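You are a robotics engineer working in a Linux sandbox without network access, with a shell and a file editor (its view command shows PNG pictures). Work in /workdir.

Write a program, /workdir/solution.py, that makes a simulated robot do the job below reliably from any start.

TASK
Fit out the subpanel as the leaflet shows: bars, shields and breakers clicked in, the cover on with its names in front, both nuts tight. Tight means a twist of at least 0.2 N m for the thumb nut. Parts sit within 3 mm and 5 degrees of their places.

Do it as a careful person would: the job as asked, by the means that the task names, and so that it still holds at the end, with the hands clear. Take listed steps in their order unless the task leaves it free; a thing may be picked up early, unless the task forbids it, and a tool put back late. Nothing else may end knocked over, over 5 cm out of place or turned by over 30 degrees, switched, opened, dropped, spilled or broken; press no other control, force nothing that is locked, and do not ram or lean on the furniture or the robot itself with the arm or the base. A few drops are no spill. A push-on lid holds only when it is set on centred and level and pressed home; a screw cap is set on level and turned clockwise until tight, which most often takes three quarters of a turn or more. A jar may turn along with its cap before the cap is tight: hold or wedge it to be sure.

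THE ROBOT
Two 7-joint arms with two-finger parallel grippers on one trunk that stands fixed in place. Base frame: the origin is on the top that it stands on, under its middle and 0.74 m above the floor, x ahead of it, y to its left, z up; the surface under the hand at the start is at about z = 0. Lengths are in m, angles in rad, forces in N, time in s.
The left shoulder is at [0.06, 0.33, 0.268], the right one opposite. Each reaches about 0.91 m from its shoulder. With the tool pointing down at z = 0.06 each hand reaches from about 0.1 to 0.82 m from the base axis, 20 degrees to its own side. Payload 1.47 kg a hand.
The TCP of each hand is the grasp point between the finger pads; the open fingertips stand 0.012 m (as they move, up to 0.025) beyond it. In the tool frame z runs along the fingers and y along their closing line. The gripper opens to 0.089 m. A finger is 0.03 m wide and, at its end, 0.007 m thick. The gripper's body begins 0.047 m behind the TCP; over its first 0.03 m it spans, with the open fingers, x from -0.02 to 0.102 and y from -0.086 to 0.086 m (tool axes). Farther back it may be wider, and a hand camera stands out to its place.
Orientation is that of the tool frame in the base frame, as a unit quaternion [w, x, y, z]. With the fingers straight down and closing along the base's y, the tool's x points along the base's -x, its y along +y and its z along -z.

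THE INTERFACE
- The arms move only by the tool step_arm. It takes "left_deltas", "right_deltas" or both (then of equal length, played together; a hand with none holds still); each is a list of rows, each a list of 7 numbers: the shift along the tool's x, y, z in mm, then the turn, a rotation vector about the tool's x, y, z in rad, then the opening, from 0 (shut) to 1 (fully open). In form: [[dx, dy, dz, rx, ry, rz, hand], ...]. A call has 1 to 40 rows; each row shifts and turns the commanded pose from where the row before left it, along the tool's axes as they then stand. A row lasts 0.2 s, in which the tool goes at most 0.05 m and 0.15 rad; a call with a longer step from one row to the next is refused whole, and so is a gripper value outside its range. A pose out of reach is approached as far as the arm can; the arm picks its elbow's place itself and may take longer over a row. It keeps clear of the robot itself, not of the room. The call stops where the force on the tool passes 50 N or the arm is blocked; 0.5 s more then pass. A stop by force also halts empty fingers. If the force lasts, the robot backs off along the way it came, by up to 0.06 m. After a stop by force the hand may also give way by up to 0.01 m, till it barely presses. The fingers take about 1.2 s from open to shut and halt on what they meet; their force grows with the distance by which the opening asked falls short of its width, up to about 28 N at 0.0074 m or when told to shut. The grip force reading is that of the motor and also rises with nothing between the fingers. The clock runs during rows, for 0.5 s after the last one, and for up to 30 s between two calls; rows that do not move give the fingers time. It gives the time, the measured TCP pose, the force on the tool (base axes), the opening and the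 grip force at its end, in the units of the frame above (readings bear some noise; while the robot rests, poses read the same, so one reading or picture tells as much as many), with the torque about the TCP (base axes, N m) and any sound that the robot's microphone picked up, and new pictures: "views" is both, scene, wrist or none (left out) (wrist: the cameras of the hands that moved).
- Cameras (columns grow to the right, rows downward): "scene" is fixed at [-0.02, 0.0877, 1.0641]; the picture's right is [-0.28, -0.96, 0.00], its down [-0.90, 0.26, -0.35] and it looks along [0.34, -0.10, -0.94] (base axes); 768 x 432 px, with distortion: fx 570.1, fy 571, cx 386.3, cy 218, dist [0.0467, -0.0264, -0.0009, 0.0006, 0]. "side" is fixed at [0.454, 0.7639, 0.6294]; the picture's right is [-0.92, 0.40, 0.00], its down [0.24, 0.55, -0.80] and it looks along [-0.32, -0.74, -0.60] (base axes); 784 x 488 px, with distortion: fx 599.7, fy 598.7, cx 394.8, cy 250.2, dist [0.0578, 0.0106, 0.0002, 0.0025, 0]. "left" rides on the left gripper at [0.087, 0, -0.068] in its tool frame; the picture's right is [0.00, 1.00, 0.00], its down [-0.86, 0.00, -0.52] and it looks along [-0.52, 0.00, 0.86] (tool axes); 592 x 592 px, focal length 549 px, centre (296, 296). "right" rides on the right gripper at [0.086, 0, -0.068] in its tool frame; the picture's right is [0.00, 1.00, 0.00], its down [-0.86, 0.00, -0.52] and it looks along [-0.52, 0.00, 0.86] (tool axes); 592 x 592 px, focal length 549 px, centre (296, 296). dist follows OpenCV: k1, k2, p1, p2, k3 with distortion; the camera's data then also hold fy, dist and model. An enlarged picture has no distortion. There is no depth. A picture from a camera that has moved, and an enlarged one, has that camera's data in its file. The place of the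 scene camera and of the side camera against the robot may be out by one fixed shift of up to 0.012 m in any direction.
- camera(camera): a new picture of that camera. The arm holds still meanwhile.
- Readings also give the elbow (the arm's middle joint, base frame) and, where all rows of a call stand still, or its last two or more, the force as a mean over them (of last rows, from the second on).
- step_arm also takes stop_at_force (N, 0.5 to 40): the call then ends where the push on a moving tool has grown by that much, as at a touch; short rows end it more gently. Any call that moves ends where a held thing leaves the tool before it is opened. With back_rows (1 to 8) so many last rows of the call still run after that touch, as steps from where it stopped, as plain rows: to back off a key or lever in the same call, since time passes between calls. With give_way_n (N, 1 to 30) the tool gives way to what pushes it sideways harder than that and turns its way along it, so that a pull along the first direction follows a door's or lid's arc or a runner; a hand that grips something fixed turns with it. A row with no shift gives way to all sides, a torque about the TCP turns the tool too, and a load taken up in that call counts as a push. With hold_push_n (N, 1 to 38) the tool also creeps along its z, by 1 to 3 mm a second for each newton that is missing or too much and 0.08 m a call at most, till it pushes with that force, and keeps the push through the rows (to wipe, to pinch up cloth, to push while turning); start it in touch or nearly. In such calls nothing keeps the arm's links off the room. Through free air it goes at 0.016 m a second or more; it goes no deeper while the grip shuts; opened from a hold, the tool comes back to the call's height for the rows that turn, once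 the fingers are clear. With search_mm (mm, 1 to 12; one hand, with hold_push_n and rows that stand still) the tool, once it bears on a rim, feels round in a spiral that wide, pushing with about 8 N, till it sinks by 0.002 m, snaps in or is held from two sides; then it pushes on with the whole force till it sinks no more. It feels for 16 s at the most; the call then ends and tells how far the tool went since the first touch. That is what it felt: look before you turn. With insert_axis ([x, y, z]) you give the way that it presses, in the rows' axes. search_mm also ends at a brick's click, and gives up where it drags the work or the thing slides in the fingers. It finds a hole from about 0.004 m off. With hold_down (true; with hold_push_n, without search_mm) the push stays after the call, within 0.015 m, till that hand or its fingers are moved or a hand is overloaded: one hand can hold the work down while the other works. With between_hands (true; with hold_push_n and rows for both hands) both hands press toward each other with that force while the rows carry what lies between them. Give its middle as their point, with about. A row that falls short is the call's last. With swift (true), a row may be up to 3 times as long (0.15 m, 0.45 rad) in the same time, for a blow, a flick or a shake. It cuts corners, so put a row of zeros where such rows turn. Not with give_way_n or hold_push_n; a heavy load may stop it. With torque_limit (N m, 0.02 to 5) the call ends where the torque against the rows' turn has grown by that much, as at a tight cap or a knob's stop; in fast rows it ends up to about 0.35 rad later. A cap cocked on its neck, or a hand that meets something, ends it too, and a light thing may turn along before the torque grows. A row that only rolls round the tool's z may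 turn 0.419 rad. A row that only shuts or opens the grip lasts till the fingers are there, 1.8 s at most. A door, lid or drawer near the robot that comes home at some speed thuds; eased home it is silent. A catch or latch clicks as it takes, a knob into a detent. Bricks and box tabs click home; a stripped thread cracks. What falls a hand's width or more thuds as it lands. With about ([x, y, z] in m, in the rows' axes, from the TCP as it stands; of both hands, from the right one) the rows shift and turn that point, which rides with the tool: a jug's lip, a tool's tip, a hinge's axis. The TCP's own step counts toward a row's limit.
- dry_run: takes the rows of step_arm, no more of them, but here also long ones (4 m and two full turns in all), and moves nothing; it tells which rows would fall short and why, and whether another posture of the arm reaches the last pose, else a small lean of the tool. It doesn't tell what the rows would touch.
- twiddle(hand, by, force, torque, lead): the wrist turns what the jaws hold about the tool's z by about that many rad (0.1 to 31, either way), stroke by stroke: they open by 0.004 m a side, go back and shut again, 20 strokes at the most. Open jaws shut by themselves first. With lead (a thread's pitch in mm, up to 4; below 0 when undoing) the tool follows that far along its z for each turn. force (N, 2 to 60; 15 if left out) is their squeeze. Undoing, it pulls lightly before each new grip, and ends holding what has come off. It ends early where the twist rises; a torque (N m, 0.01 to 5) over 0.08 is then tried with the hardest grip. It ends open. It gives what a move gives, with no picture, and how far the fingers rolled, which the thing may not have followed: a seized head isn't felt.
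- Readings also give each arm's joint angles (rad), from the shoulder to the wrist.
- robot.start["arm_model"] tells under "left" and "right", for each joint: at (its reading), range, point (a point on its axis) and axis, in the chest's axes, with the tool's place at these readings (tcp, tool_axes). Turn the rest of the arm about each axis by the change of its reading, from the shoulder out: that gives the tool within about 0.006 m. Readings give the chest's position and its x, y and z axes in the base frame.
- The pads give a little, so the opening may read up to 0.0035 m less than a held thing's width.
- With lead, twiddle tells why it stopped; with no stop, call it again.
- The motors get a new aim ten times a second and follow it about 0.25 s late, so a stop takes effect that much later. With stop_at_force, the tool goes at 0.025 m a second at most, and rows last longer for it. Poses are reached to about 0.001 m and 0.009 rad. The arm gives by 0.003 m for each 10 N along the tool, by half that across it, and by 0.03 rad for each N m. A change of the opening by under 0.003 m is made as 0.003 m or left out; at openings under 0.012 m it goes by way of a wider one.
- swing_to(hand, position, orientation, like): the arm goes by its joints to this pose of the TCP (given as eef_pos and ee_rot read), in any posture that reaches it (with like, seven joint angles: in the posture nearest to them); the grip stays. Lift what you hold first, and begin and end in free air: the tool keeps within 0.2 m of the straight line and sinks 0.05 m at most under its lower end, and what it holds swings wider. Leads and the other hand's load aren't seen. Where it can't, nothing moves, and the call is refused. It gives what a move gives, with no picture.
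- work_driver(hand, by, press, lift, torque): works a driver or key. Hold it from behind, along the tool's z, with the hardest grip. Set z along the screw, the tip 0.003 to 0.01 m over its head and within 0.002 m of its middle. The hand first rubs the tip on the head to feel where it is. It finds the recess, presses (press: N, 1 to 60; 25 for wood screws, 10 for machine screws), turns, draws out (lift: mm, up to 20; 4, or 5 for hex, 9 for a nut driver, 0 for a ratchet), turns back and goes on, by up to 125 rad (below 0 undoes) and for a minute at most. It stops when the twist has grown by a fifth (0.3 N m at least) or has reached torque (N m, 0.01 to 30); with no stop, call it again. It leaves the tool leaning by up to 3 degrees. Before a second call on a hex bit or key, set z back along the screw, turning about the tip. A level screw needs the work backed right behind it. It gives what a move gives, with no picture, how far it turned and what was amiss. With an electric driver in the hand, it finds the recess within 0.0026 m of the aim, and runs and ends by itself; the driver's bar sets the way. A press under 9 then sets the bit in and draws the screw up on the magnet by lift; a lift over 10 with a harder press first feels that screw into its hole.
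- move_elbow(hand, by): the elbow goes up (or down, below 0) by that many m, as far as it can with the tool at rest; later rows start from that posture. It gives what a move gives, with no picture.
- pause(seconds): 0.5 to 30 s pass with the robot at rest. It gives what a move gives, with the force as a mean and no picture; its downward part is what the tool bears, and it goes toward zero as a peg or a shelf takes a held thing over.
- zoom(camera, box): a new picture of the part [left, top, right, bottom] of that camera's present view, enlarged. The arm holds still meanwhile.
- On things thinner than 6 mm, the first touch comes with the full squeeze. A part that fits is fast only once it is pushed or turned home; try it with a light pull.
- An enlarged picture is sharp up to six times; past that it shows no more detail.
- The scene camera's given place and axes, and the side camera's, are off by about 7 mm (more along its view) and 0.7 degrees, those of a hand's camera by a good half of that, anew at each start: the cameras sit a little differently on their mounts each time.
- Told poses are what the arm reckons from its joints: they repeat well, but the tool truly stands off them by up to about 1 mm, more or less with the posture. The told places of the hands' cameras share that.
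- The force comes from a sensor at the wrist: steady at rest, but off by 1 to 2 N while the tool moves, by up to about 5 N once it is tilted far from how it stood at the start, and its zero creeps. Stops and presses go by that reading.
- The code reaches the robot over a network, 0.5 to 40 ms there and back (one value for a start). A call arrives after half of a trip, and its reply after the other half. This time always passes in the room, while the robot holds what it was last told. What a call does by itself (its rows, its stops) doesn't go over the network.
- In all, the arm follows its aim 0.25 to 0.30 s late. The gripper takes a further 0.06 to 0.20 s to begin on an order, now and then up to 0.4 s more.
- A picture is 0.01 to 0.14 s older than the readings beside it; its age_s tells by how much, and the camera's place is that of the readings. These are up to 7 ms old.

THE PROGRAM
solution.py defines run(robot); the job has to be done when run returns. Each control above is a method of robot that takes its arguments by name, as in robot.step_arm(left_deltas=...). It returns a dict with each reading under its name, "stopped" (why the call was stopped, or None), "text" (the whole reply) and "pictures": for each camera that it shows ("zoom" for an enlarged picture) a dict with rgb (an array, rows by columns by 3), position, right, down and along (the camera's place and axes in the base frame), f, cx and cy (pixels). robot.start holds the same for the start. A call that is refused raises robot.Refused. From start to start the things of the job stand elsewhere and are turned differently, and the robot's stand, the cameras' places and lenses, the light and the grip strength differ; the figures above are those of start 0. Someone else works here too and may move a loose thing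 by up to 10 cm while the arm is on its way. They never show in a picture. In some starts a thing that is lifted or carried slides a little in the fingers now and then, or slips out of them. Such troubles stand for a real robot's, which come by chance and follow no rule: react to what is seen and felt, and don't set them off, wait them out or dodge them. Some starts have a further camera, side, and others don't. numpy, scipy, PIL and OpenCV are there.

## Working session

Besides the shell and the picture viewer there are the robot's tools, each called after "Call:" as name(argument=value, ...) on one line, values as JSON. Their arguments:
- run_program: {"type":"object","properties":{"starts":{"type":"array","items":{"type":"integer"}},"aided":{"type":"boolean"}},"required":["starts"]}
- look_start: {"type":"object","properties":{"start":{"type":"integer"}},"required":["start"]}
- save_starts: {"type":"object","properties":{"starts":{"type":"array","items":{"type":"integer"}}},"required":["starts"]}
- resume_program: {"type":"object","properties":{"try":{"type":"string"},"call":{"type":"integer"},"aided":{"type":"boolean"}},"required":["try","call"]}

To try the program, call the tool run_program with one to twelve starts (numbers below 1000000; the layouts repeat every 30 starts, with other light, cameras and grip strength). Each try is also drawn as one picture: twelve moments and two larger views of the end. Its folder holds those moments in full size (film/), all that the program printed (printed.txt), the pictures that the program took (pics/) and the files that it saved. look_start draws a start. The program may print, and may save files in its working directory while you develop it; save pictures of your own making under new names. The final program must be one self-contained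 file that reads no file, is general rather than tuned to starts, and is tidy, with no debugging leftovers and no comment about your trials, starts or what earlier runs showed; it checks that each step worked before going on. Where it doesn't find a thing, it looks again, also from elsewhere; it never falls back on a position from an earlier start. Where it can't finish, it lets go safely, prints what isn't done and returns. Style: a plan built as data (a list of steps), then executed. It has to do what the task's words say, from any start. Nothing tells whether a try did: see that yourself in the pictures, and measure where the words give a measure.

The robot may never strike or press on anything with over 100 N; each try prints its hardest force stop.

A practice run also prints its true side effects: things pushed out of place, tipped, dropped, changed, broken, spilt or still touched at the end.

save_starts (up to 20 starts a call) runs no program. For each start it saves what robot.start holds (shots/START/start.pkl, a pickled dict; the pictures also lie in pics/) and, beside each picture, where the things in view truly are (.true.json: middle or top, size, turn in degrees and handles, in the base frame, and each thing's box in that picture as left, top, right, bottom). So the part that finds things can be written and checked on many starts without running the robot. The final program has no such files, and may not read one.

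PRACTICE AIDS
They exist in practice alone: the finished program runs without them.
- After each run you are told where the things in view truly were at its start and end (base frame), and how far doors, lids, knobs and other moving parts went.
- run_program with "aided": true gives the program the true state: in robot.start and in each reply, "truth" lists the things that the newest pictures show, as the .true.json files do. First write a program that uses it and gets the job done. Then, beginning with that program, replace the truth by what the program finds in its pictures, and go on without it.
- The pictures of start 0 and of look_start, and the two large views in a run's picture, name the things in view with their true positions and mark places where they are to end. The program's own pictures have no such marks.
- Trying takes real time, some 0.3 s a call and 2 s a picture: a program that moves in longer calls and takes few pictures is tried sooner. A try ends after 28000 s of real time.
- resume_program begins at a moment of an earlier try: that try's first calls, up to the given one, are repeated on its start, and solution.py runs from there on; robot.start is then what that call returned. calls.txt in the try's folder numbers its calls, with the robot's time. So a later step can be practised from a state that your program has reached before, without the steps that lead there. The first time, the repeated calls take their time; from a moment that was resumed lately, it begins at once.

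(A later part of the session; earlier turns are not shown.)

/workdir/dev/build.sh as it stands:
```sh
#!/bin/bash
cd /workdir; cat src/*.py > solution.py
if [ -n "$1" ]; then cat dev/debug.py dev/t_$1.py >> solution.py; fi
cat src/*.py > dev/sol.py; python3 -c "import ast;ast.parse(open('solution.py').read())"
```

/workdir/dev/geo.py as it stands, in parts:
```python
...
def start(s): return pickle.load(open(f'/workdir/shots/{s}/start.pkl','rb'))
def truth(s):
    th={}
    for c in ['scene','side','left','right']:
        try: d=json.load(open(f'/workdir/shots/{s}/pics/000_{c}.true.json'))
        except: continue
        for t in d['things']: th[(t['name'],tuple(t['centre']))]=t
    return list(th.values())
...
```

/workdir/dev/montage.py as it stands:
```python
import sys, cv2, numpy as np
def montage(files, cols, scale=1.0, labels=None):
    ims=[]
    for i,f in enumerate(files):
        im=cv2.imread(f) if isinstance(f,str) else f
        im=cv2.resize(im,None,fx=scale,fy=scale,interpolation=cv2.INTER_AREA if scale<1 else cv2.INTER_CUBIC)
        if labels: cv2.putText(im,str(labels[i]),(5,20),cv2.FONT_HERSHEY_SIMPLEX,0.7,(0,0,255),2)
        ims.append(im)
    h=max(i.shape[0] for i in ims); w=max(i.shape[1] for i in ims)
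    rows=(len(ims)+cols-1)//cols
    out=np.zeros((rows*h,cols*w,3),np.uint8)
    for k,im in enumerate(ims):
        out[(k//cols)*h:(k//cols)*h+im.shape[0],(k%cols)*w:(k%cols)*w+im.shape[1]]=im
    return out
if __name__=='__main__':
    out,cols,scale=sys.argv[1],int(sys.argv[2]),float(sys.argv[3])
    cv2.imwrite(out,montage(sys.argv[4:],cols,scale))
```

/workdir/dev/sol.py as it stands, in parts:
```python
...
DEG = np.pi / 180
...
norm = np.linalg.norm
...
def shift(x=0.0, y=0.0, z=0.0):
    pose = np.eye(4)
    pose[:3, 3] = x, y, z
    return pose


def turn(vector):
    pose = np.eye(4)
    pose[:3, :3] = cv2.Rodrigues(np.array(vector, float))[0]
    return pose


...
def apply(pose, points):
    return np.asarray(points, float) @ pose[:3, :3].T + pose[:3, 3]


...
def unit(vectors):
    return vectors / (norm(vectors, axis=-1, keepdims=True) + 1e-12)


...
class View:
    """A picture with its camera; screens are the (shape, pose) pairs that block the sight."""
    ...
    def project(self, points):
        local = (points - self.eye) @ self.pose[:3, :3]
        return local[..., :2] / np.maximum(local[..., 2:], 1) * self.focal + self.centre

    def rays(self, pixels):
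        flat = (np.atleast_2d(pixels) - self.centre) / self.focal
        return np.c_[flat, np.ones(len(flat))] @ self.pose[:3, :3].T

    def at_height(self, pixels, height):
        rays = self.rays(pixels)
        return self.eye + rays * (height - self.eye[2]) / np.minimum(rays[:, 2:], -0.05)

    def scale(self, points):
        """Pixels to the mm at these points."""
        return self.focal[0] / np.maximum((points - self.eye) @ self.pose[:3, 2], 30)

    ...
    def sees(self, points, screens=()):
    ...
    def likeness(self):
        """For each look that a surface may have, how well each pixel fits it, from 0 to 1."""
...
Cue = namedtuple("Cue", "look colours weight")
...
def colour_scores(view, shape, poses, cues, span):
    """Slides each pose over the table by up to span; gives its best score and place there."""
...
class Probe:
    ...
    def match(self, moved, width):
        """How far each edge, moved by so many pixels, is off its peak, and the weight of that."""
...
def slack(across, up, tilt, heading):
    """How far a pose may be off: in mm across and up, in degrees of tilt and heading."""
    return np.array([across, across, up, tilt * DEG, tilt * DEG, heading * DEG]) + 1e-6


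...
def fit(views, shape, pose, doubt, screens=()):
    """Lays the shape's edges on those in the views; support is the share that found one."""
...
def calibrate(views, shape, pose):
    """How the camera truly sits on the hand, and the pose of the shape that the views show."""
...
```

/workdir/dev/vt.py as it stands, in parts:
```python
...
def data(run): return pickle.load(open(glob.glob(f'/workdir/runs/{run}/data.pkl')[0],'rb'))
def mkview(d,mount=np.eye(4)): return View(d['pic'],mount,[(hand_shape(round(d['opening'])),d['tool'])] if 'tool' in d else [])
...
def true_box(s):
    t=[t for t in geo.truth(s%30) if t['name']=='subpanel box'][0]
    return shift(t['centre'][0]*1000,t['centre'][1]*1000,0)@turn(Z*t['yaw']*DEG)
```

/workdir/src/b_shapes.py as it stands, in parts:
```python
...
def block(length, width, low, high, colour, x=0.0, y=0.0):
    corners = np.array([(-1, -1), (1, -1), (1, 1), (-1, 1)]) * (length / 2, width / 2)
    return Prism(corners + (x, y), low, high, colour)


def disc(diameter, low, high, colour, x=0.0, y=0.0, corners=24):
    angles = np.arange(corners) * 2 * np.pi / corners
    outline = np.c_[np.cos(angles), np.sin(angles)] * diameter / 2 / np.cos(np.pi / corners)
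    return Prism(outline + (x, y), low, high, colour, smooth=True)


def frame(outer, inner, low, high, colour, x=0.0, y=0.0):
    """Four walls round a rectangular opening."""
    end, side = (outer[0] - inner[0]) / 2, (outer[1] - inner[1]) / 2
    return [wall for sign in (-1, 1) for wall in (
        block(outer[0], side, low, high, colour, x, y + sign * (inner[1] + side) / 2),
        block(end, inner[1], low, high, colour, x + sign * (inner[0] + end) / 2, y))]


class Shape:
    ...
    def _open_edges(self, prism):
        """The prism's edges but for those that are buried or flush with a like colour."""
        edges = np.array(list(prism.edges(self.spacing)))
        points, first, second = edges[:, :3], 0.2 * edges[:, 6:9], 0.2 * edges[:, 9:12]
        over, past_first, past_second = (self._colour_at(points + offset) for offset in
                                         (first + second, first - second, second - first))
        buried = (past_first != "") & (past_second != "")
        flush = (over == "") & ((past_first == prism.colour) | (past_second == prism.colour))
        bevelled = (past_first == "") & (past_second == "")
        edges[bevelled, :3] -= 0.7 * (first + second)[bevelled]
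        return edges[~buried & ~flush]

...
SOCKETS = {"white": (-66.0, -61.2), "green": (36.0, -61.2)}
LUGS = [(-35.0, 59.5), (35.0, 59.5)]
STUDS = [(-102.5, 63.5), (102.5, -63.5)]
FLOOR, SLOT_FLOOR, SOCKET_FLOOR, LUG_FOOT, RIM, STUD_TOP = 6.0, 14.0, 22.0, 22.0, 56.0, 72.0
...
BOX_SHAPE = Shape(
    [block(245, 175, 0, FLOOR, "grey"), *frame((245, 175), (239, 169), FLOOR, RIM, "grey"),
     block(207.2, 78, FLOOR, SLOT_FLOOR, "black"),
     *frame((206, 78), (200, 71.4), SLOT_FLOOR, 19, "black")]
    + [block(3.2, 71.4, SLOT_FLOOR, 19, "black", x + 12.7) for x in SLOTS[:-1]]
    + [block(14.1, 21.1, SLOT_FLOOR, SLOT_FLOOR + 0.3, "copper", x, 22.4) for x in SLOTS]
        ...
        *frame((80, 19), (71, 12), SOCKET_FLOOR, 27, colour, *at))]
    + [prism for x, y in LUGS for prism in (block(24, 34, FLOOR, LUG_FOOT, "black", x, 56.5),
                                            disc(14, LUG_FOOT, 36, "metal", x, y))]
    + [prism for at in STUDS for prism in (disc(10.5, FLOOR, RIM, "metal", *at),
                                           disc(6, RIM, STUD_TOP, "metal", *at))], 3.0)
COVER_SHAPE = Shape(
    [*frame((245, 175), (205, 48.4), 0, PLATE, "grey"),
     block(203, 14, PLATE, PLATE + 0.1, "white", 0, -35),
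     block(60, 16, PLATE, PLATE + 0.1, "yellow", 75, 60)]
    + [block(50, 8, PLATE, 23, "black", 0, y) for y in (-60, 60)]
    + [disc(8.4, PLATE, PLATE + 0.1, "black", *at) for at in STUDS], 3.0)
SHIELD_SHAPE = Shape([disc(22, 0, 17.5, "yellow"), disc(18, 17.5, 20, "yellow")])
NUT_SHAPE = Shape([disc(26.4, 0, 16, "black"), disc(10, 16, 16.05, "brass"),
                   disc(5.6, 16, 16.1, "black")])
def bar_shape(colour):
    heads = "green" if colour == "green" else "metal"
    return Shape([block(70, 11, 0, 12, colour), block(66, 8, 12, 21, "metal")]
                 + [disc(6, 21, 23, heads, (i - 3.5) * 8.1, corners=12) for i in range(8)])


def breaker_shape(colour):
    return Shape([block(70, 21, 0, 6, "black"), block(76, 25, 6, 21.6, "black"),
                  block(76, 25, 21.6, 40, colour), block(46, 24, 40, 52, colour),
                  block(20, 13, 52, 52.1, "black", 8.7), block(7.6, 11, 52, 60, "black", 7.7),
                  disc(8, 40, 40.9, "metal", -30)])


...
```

```bash
cd /workdir; python3 - <<'E'
s=open('src/b_shapes.py').read()
s=s.replace('LUGS = [(-35.0, 59.5), (35.0, 59.5)]','LUGS = [(-35.0, 60.0), (35.0, 60.0)]').replace('STUDS = [(-102.5, 63.5), (102.5, -63.5)]','STUDS = [(-103.0, 64.0), (103.0, -64.0)]')
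s=s.replace('block(24, 34, FLOOR, LUG_FOOT, "black", x, 56.5)','block(25, 33.5, FLOOR, LUG_FOOT, "black", x, 57)').replace('LUG_FOOT, 36,','LUG_FOOT, 35,').replace('disc(10.5,','disc(10.8,').replace('block(207.2, 78,','block(207.2, 79.2,').replace('frame((206, 78)','frame((206, 78.4)')
s=s.replace('''        bevelled = (past_first == "") & (past_second == "")
''','''        bevelled = (past_first == "") & (past_second == "") & (prism.high - prism.low >= 1)
''')
open('src/b_shapes.py','w').write(s)
E
cat > src/c_vision2.py <<'E'
# ---------------------------------------------------------------- the kinds of things

Kind = namedtuple("Kind", "name shape cues stances")


def stances(shape, *ways):
    """Poses on a floor at the origin, for each way to lie: (tilt, period of heading, count)."""
    groups = []
    for tilt, period, count in ways:
        points = apply(turn(tilt * DEG), shape.skin)
        x, y, _ = (points.min(0) + points.max(0)) / 2
        rest = shift(-x, -y, -points[:, 2].min()) @ turn(tilt * DEG)
        groups.append([turn(Z * period * DEG * i / count) @ rest for i in range(count)])
    return groups


def bar_kind(name, colour):
    shape = bar_shape(colour)
    return Kind(name, shape, [Cue(colour, [colour], 0.6), Cue("foreign", [colour, "metal"], 0.4)],
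                stances(shape, (0 * X, 180, 24), (90 * X, 360, 48)))


def breaker_kind(name, colour):
    shape = breaker_shape(colour)
    return Kind(name, shape, [Cue(colour, [colour], 0.7), Cue("dark", ["black"], 0.3)],
                stances(shape, (0 * X, 360, 36), (90 * X, 360, 36), (-90 * X, 360, 36),
                        (90 * Y, 360, 24), (-90 * Y, 360, 24)))


BOX = Kind("box", BOX_SHAPE,
           [Cue("foreign", ["grey", "black", "white", "green", "metal"], 0.4),
            Cue("green", ["green"], 0.3), Cue("bright", ["copper", "white"], 0.3)],
           stances(BOX_SHAPE, (0 * X, 360, 72)))
COVER = Kind("cover", COVER_SHAPE,
             [Cue("grey", ["grey", "black", "white"], 0.5), Cue("brass", ["yellow"], 0.3),
              Cue("white", ["white"], 0.2)], stances(COVER_SHAPE, (0 * X, 360, 72)))
SHIELD = Kind("lug shield", SHIELD_SHAPE, [Cue("yellow", ["yellow"], 1.0)],
              stances(SHIELD_SHAPE, (0 * X, 360, 1), (90 * X, 360, 18), (180 * X, 360, 1)))
NUT = Kind("thumb nut", NUT_SHAPE, [Cue("dark", ["black"], 0.7), Cue("brass", ["brass"], 0.3)],
           stances(NUT_SHAPE, (0 * X, 360, 1), (90 * X, 360, 18), (180 * X, 360, 1)))
NEUTRAL_BAR, GROUND_BAR = bar_kind("neutral bar", "white"), bar_kind("ground bar", "green")
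AMP_15, AMP_20, AMP_30 = (breaker_kind(f"{amps} A breaker", colour)
                          for amps, colour in ((15, "blue"), (20, "red"), (30, "green")))

Sighting = namedtuple("Sighting", "kind pose colour support")


def merit(sighting):
    return sighting.colour + sighting.support


def examine(view, kind, pose, doubt, screens=()):
    """Fits a thing's pose to a view and rates the match."""
    found = fit([view], kind.shape, pose, doubt, screens)
    (colour, _), = colour_scores(view, kind.shape, [found.pose], kind.cues, 0)
    return Sighting(kind, found.pose, colour, found.support)


def search(view, kind, spot, span, screens=()):
    """The best match for a thing that lies in any of its ways within span of a spot."""
    trials = []
    for group in kind.stances:
        poses = [shift(*spot) @ pose for pose in group]
        scored = list(colour_scores(view, kind.shape, poses, kind.cues, span))
        scores = np.array([score for score, _ in scored])
        trials += itertools.compress(scored, scores >= maximum_filter1d(scores, 7, mode="wrap"))
    trials.sort(key=lambda trial: -trial[0])
    least = max(0.2, trials[0][0] - 0.15)
    return max((examine(view, kind, pose, slack(2, 4, 0.3, 3), screens)
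                for score, pose in trials[:4] if score > least), key=merit, default=None)


def likely_spots(view, kind, floor, count):
    """The places on a floor where a view shows the most of a thing's main colour."""
    size = kind.shape.radius * view.scale(view.at_height(view.size / 2, floor)[0])
    look = view.likeness[kind.cues[0].look][::4, ::4]
    pixels = np.stack(np.meshgrid(*map(np.arange, look.shape[::-1])), -1).reshape(-1, 2) * 4.0
    points = view.at_height(pixels, floor + kind.shape.middle[2])
    look = look * (view.sees(points) & (norm(points - view.eye, axis=1) < 1500)).reshape(look.shape)
    blobs = (cv2.GaussianBlur(look, (0, 0), size / 10, borderType=cv2.BORDER_CONSTANT)
             - 0.7 * cv2.GaussianBlur(look, (0, 0), size / 4)).ravel()
    for _ in range(count):
        best = blobs.argmax()
        if blobs[best] < 0.05:
            return
        yield np.r_[points[best, :2], floor]
        blobs[norm(pixels - pixels[best], axis=1) < 0.9 * size] = 0


E
dev/build.sh collect; cat > dev/t2.py <<'E'
from vt import *
NAMES={'subpanel box':BOX,'panel cover':COVER,'lug shield':SHIELD,'thumb nut':NUT,'neutral bar':NEUTRAL_BAR,'ground bar':GROUND_BAR,'fifteen amp breaker':AMP_15,'twenty amp breaker':AMP_20,'thirty amp breaker':AMP_30}
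def show(v,kind,floor,n,T,out):
    t0=time.time(); res=[]
    for spot in likely_spots(v,kind,floor,n):
        s=search(v,kind,spot,0.7*kind.shape.radius)
        if s is None: res.append('-'); continue
        c=apply(s.pose,kind.shape.middle); t=min([t for t in T if NAMES[t['name']] is kind],key=lambda t:norm(np.array(t['centre'])*1000-c))
        e=c-np.array(t['centre'])*1000; tilt=np.arccos(np.clip(s.pose[2,2],-1,1))/DEG; ok=norm(e)<8 and abs(tilt-t['tilt'])<10
        res.append(f"{'OK' if ok else 'x'} {s.colour:.2f}/{s.support:.2f}"+(f" {e.round(1)}" if norm(e)<20 else '')+(f" t{tilt:.0f}" if not ok else ''))
        if ok: out.append((v,s))
    print('  ',kind.name,f'{time.time()-t0:.1f}s',' | '.join(res))
if __name__=='__main__':
  out=[]
  for s in (1,2):
    D=data(f'006_start{s}'); T=geo.truth(s)
    for side in ('left','right'):
        V=[mkview(d) for d in D if d['side']==side and d['tag'] in('mid','cal')]
        show(V[0],BOX,0,2,T,[])
        m,p=calibrate(V,BOX_SHAPE,true_box(s))
        for d in D:
            if d['side']==side and d['tag']=='tray':
                v=mkview(d,m)
                for kind,fl,n in ([(COVER,25,2),(NEUTRAL_BAR,9,5),(GROUND_BAR,9,3)] if side=='left' else [(SHIELD,9,4),(NUT,9,12),(AMP_15,9,4),(AMP_20,9,4),(AMP_30,9,3)]):
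                    show(v,kind,fl,n,T,out)
  pickle.dump([(v.__dict__|{'likeness':None,'screens':[]},s.kind.name,s.pose) for v,s in out],open('/tmp/obs.pkl','wb'))
E
python3 dev/t2.py
```

```text
   box 1.8s OK 0.84/0.75 [-0.4  2.4  7.5] | OK 0.84/0.75 [-0.4  2.4  7.4]
   cover 0.9s OK 0.80/0.98 [-0.  -0.1  0.6] | x 0.68/0.70 [ 0.8 -8.2  0.5] t0
   neutral bar 1.2s OK 0.70/0.81 [ 0.2 -0.1 -2.3] | x 0.26/0.44 t90 | x 0.41/0.60 t90 | x 0.26/0.47 t90 | x 0.26/0.47 t90
   ground bar 0.6s OK 0.72/0.85 [-0.4  0.4 -1.8] | x 0.52/0.61 [  1.4 -15.6  -1.2] t0 | x 0.60/0.72 [-1.2  8.4 -1.9] t0
   cover 0.9s OK 0.81/0.91 [0.1 0.1 0.8] | x 0.69/0.65 [ 0.9 -8.   1. ] t0
   neutral bar 1.2s OK 0.67/0.84 [-1.5 -0.  -3.3] | x 0.33/0.55 t90 | x 0.32/0.55 t90 | x 0.32/0.52 t90 | x 0.30/0.54 t90
   ground bar 0.6s OK 0.74/0.91 [-0.8  0.5 -0.7] | OK 0.59/0.72 [-0.5 -7.4 -1.3] | x 0.52/0.67 [-3.1 16.6 -1.7] t0
   box 1.8s OK 0.84/0.75 [ 0.5 -2.4  2.3] | x 0.60/0.55 t0
   lug shield 0.2s x 0.89/0.91 [-1.4  1.3  0.2] t180 | x 0.90/0.94 [-1.1  1.   0.7] t180 | x 0.90/0.94 [-1.7  1.4 -1.4] t180 | x 0.89/0.91 [-1.2  1.3  1. ] t180
   thumb nut 0.7s x 0.47/0.53 t90 | x 0.28/0.44 t90 | x 0.32/0.48 t90 | x 0.31/0.76 t90 | x 0.39/0.52 t90 | x 0.34/0.56 t90 | x 0.37/0.43 t90 | x 0.31/0.55 t90 | OK 0.74/0.81 [-2.   0.6 -1.4] | x 0.31/0.77 t90 | x 0.25/0.69 t90 | x 0.31/0.52 t90
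   15 A breaker 1.5s OK 0.78/0.92 [-1.3 -0.4 -0.5] | OK 0.71/0.74 [-1.6  1.  -0. ] | OK 0.62/0.82 [-0.9 -0.  -0.7] | OK 0.71/0.74 [-1.6  1.  -0.2]
   20 A breaker 1.4s OK 0.67/0.78 [-1.1  1.2 -0.6] | OK 0.68/0.73 [-1.2 -0.1 -2. ] | OK 0.65/0.76 [-0.5  0.2 -1.1] | OK 0.68/0.72 [-1.2 -0.1 -2. ]
   30 A breaker 1.1s OK 0.78/0.80 [-1.5  0.4  2.4] | OK 0.78/0.92 [-1.6  0.7  0.8] | OK 0.78/0.80 [-1.6  0.4  2.1]
   lug shield 0.2s x 0.89/0.99 [-0.1  0.6 -0.1] t180 | x 0.89/1.00 [-0.1  0.3 -0.4] t180 | x 0.89/0.99 [2.5 0.6 3.6] t180 | OK 0.87/0.80 [-4.4  1.5 -3.9]
   thumb nut 0.7s x 0.35/0.30 t90 | x 0.35/0.54 t90 | x 0.33/0.48 t90 | x 0.32/0.54 t90 | x 0.38/0.50 t90 | OK 0.79/0.87 [-1.8  0.7 -1.3] | OK 0.74/0.82 [-1.8  0.3 -1.2] | x 0.36/0.38 t180 | x 0.25/0.44 t90 | x 0.41/0.58 t90 | x 0.35/0.50 t90 | x 0.34/0.57 t90
   15 A breaker 1.4s OK 0.85/0.90 [-1.4 -0.8 -1.1] | OK 0.77/0.81 [-2.2  0.4 -1.6] | OK 0.65/0.80 [-1.  -0.6 -0.4] | OK 0.65/0.80 [-1.  -0.6 -0.5]
   20 A breaker 1.4s OK 0.71/0.78 [-1.4  0.6 -0.6] | OK 0.71/0.78 [-1.4  0.6 -0.7] | OK 0.64/0.75 [-1.7 -0.7 -2. ] | OK 0.65/0.70 [-1.  -0.7 -2.9]
   30 A breaker 1.0s OK 0.80/0.86 [-1.7  0.2 -1.2] | OK 0.75/0.86 [-2.  -0.1 -0.6] | OK 0.80/0.86 [-1.7  0.2 -1.2]
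   box 1.8s OK 0.87/0.71 [-2.8 -0.3  0.1] | OK 0.87/0.71 [-2.8 -0.3  0.1]
   cover 0.9s OK 0.81/0.97 [-0.9  1.2  0.1] | OK 0.64/0.69 [ 0.1 -7.9 -0. ]
   neutral bar 1.3s x 0.19/0.50 t0 | x 0.29/0.49 t90 | x 0.29/0.46 t90 | x 0.26/0.51 t90 | x 0.35/0.37 t90
   ground bar 0.7s OK 0.85/0.69 [-0.   0.6 -2.7] | OK 0.85/0.68 [ 0.2  0.3 -1.9] | OK 0.70/0.62 [ 0.4  5.3 -3.5]
   cover 1.0s OK 0.80/0.90 [-0.   0.9  0.5] | OK 0.71/0.64 [ 0.7 -5.8  0.7]
   neutral bar 1.3s x 0.34/0.58 t90 | x 0.33/0.57 t90 | x 0.30/0.57 t90 | x 0.37/0.58 t90 | x 0.34/0.38 t90
   ground bar 0.6s OK 0.84/0.63 [-0.8  0.4 -3.1] | x 0.61/0.51 [ 0.7 11.3 -3. ] t90 | x 0.58/0.47 [ -2.  -13.   -2.6] t90
   box 1.9s x 0.87/0.72 [-0.7 -6.6  4.9] t0 | x 0.87/0.72 [-0.7 -6.6  4.9] t0
   lug shield 0.2s x 0.88/0.94 [ 1.2 -1.   0.1] t180 | x 0.89/0.91 [ 1.4 -0.5  0. ] t180 | x 0.88/0.94 [ 0.9 -0.8 -0.8] t180 | x 0.89/0.91 [ 1.6 -0.5  0.6] t180
   thumb nut 0.7s x 0.42/0.62 t90 | x 0.42/0.63 t90 | x 0.46/0.41 t90 | x 0.46/0.36 t90 | x 0.36/0.38 t180 | x 0.36/0.35 t90 | x 0.40/0.39 t90 | x 0.42/0.62 t90 | x 0.31/0.58 t90 | x 0.36/0.38 t180 | x 0.31/0.69 t90 | x 0.37/0.54 t90
   15 A breaker 1.5s OK 0.87/0.79 [ 0.8  0.7 -1.9] | OK 0.86/0.86 [ 1.7 -0.7 -1.7] | OK 0.74/0.82 [ 0.8 -0.7 -2.3] | OK 0.74/0.82 [ 0.8 -0.7 -2.3]
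   20 A breaker 1.6s OK 0.84/0.96 [ 1.2 -0.  -1.2] | OK 0.77/0.78 [ 0.4 -0.7 -2.5] | OK 0.70/0.80 [ 0.9 -0.  -1.6] | OK 0.77/0.78 [ 0.4 -0.7 -2.5]
   30 A breaker 1.2s OK 0.75/0.78 [ 0.1  0.5 -1. ] | OK 0.73/0.76 [ 1.3  0.6 -0.9] | OK 0.72/0.76 [ 1.3  0.6 -1.1]
   lug shield 0.2s x 0.89/1.00 [ 1.4  0.  -0.1] t180 | OK 0.51/0.84 [-0.   0.   0.9] | x 0.89/0.98 [ 3.9 -0.5  3.7] t180 | OK 0.87/0.80 [-3.9  1.1 -5. ]
   thumb nut 0.7s x 0.41/0.49 t90 | x 0.35/0.48 t90 | x 0.31/0.32 t180 | x 0.42/0.56 t90 | x 0.32/0.29 t180 | x 0.35/0.45 t90 | x 0.23/0.20 t180 | x 0.42/0.48 t90 | x 0.27/0.49 t90 | OK 0.74/0.84 [-0.1 -0.  -0.4] | x 0.32/0.30 t180 | x 0.33/0.80 t90
   15 A breaker 1.5s OK 0.80/0.77 [ 0.2 -0.7 -1.9] | OK 0.84/0.77 [-0.9  1.2 -3.2] | OK 0.77/0.84 [-0.4 -0.5 -2.1] | OK 0.77/0.84 [-0.4 -0.5 -2.2]
   20 A breaker 1.4s OK 0.86/0.91 [ 0.4  0.5 -1.1] | OK 0.72/0.74 [-0.7 -0.1 -2. ] | OK 0.68/0.70 [-0.1  0.1 -3.5] | OK 0.68/0.71 [-0.1  0.  -4. ]
   30 A breaker 1.1s OK 0.83/0.87 [ 0.6  1.6 -2.2] | OK 0.72/0.80 [-0.9  0.8 -1.7] | OK 0.83/0.87 [ 0.6  1.6 -1.9]
```

```bash
cd /workdir; cat > dev/t3.py <<'E'
from t2 import *
D=data('006_start2'); T=geo.truth(2); ims=[]
for name,side,looks in (('neutral bar','left',['white','foreign']),('thumb nut','right',['dark','brass']),('lug shield','right',[])):
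    c=np.array([t for t in T if t['name']==name][0]['centre'])*1000
    for d in D:
        if d['side']==side and d['tag']=='tray':
            v=mkview(d); p=tuple(map(float,v.project(c)))
            ims.append(cv2.getRectSubPix(d['pic']['rgb'][...,::-1].copy(),(130,130),p))
            for l in looks: ims.append(cv2.getRectSubPix(cv2.cvtColor((v.likeness[l]*255).astype(np.uint8),8),(130,130),p))
ims.append(cv2.resize(cv2.imread('/workdir/runs/004_start0/pics/109_right.png')[240:370,20:150],(130,130)))
ims.append(cv2.resize(cv2.imread('/workdir/runs/004_start0/pics/093_zoom.png')[20:300,280:560],(130,130)))
cv2.imwrite('/workdir/view/a.jpg',montage(ims,6,2.2))
E
python3 dev/t3.py
```

```text
(no output)
```

View /workdir/view/a.jpg

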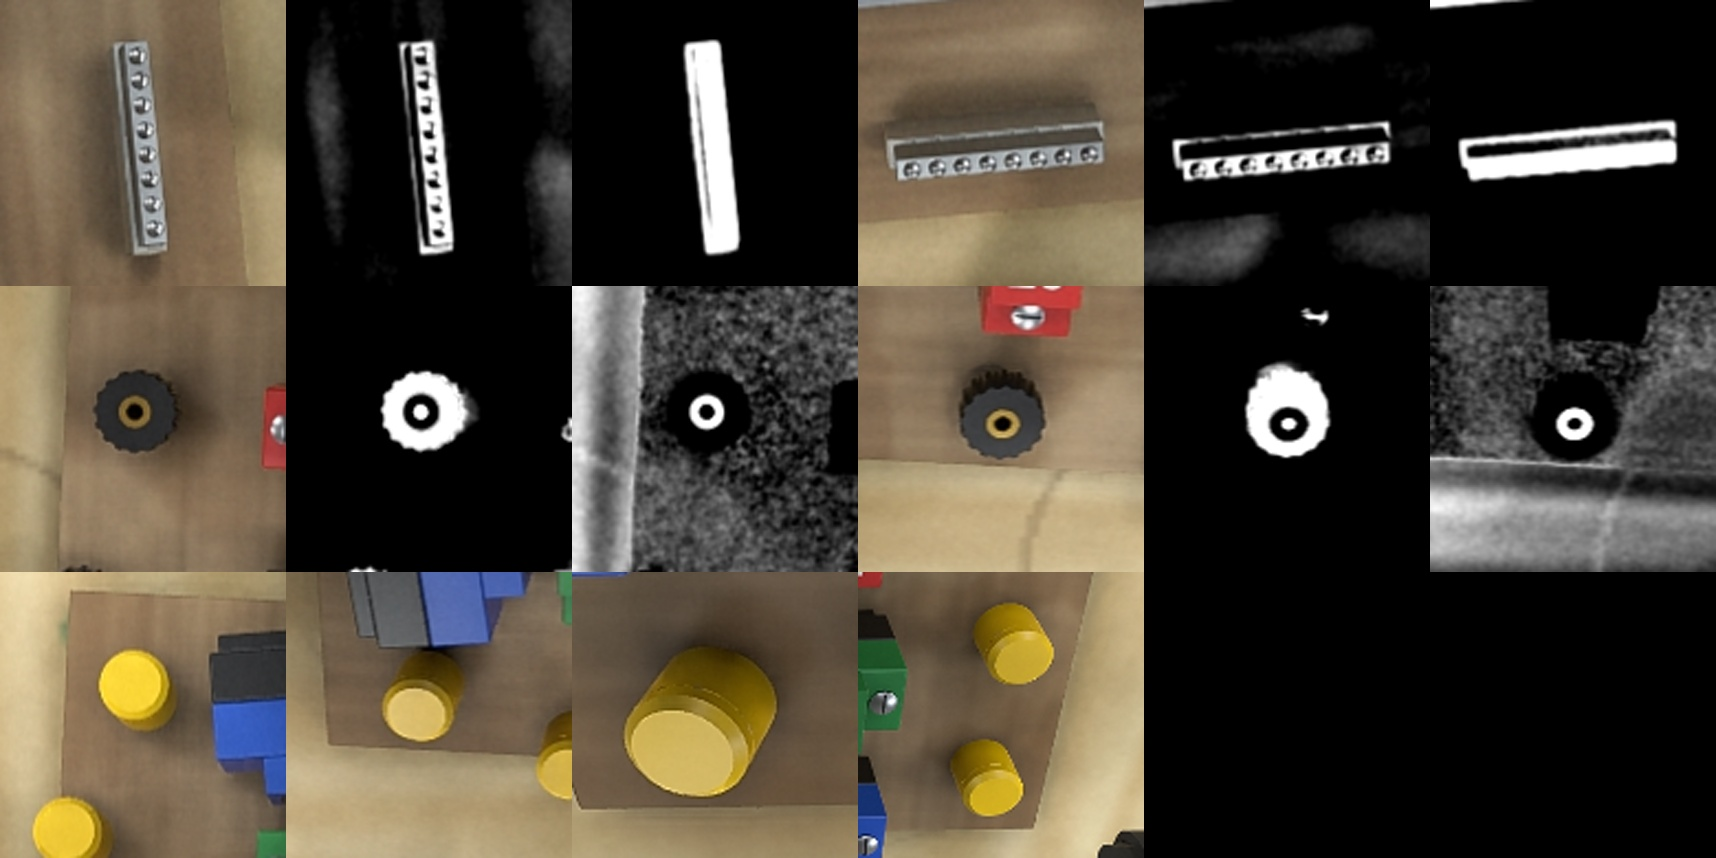

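```bash
cd /workdir; cat > dev/t4.py <<'E'
from t2 import *
from scipy.optimize import least_squares
ims=[]
for s in (1,2):
    D=data(f'006_start{s}')
    V=[mkview(d) for d in D if d['side']=='left' and d['tag'] in('mid','cal')]
    m,p=calibrate(V,BOX_SHAPE,true_box(s))
    A=[mkview(d,m) for d in D if d['tag']=='leaf'][0]; B=View(geo.start(s)['pictures']['left'],m)
    sift=cv2.SIFT_create(enable_precise_upscale=True); K=[sift.detectAndCompute(v.rgb.mean(2).astype(np.uint8),None) for v in (A,B)]
    g=[a for a,b in cv2.BFMatcher().knnMatch(K[0][1],K[1][1],k=2) if a.distance<0.7*b.distance]; P=[]
    for a in g:
        ra=A.rays(np.array(K[0][0][a.queryIdx].pt))[0]; rb=B.rays(np.array(K[1][0][a.trainIdx].pt))[0]
        t,res,*_=np.linalg.lstsq(np.c_[ra,-rb],B.eye-A.eye,rcond=None)
        if res[0]<1: P.append(A.eye+ra*t[0])
    P=np.array(P); x=least_squares(lambda x:P[:,0]-x[0]-x[1]*P[:,1]-x[2]*P[:,2],[480,0,.6],loss='cauchy').x
    print(len(P),x,np.degrees(np.arctan2(1,x[2])))
    ex=unit(np.array([-x[1],-1,0])); n=unit(np.array([-1,x[1],x[2]])); ey=np.cross(n,ex); yc=p[1,3]+20; o=np.array([x[0]+x[1]*yc,yc,0])
    i,j=np.meshgrid(np.arange(960)/2-240,330-np.arange(700)/2)
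    uv=A.project(o+i[...,None]*ex+j[...,None]*ey).astype(np.float32)
    ims.append(cv2.remap(A.rgb,uv,None,1)[...,::-1].astype(np.uint8))
    sc=[mkview(d) for d in D if d['tag']=='scene'][0]
    i,j=np.meshgrid(800-np.arange(960)/0.6,750-np.arange(540)/0.6)
    ims.append(cv2.remap(sc.rgb,sc.project(np.stack([j,i,0*i],-1)).astype(np.float32),None,1)[...,::-1].astype(np.uint8))
cv2.imwrite('/workdir/view/a.jpg',np.vstack([np.hstack(ims[::2]),np.hstack(ims[1::2])]))
E
python3 dev/t4.py
```

```text
112 [501.04  -0.02   0.6 ] 59.09578772949356
110 [489.38   0.04   0.56] 60.743922225657265
```

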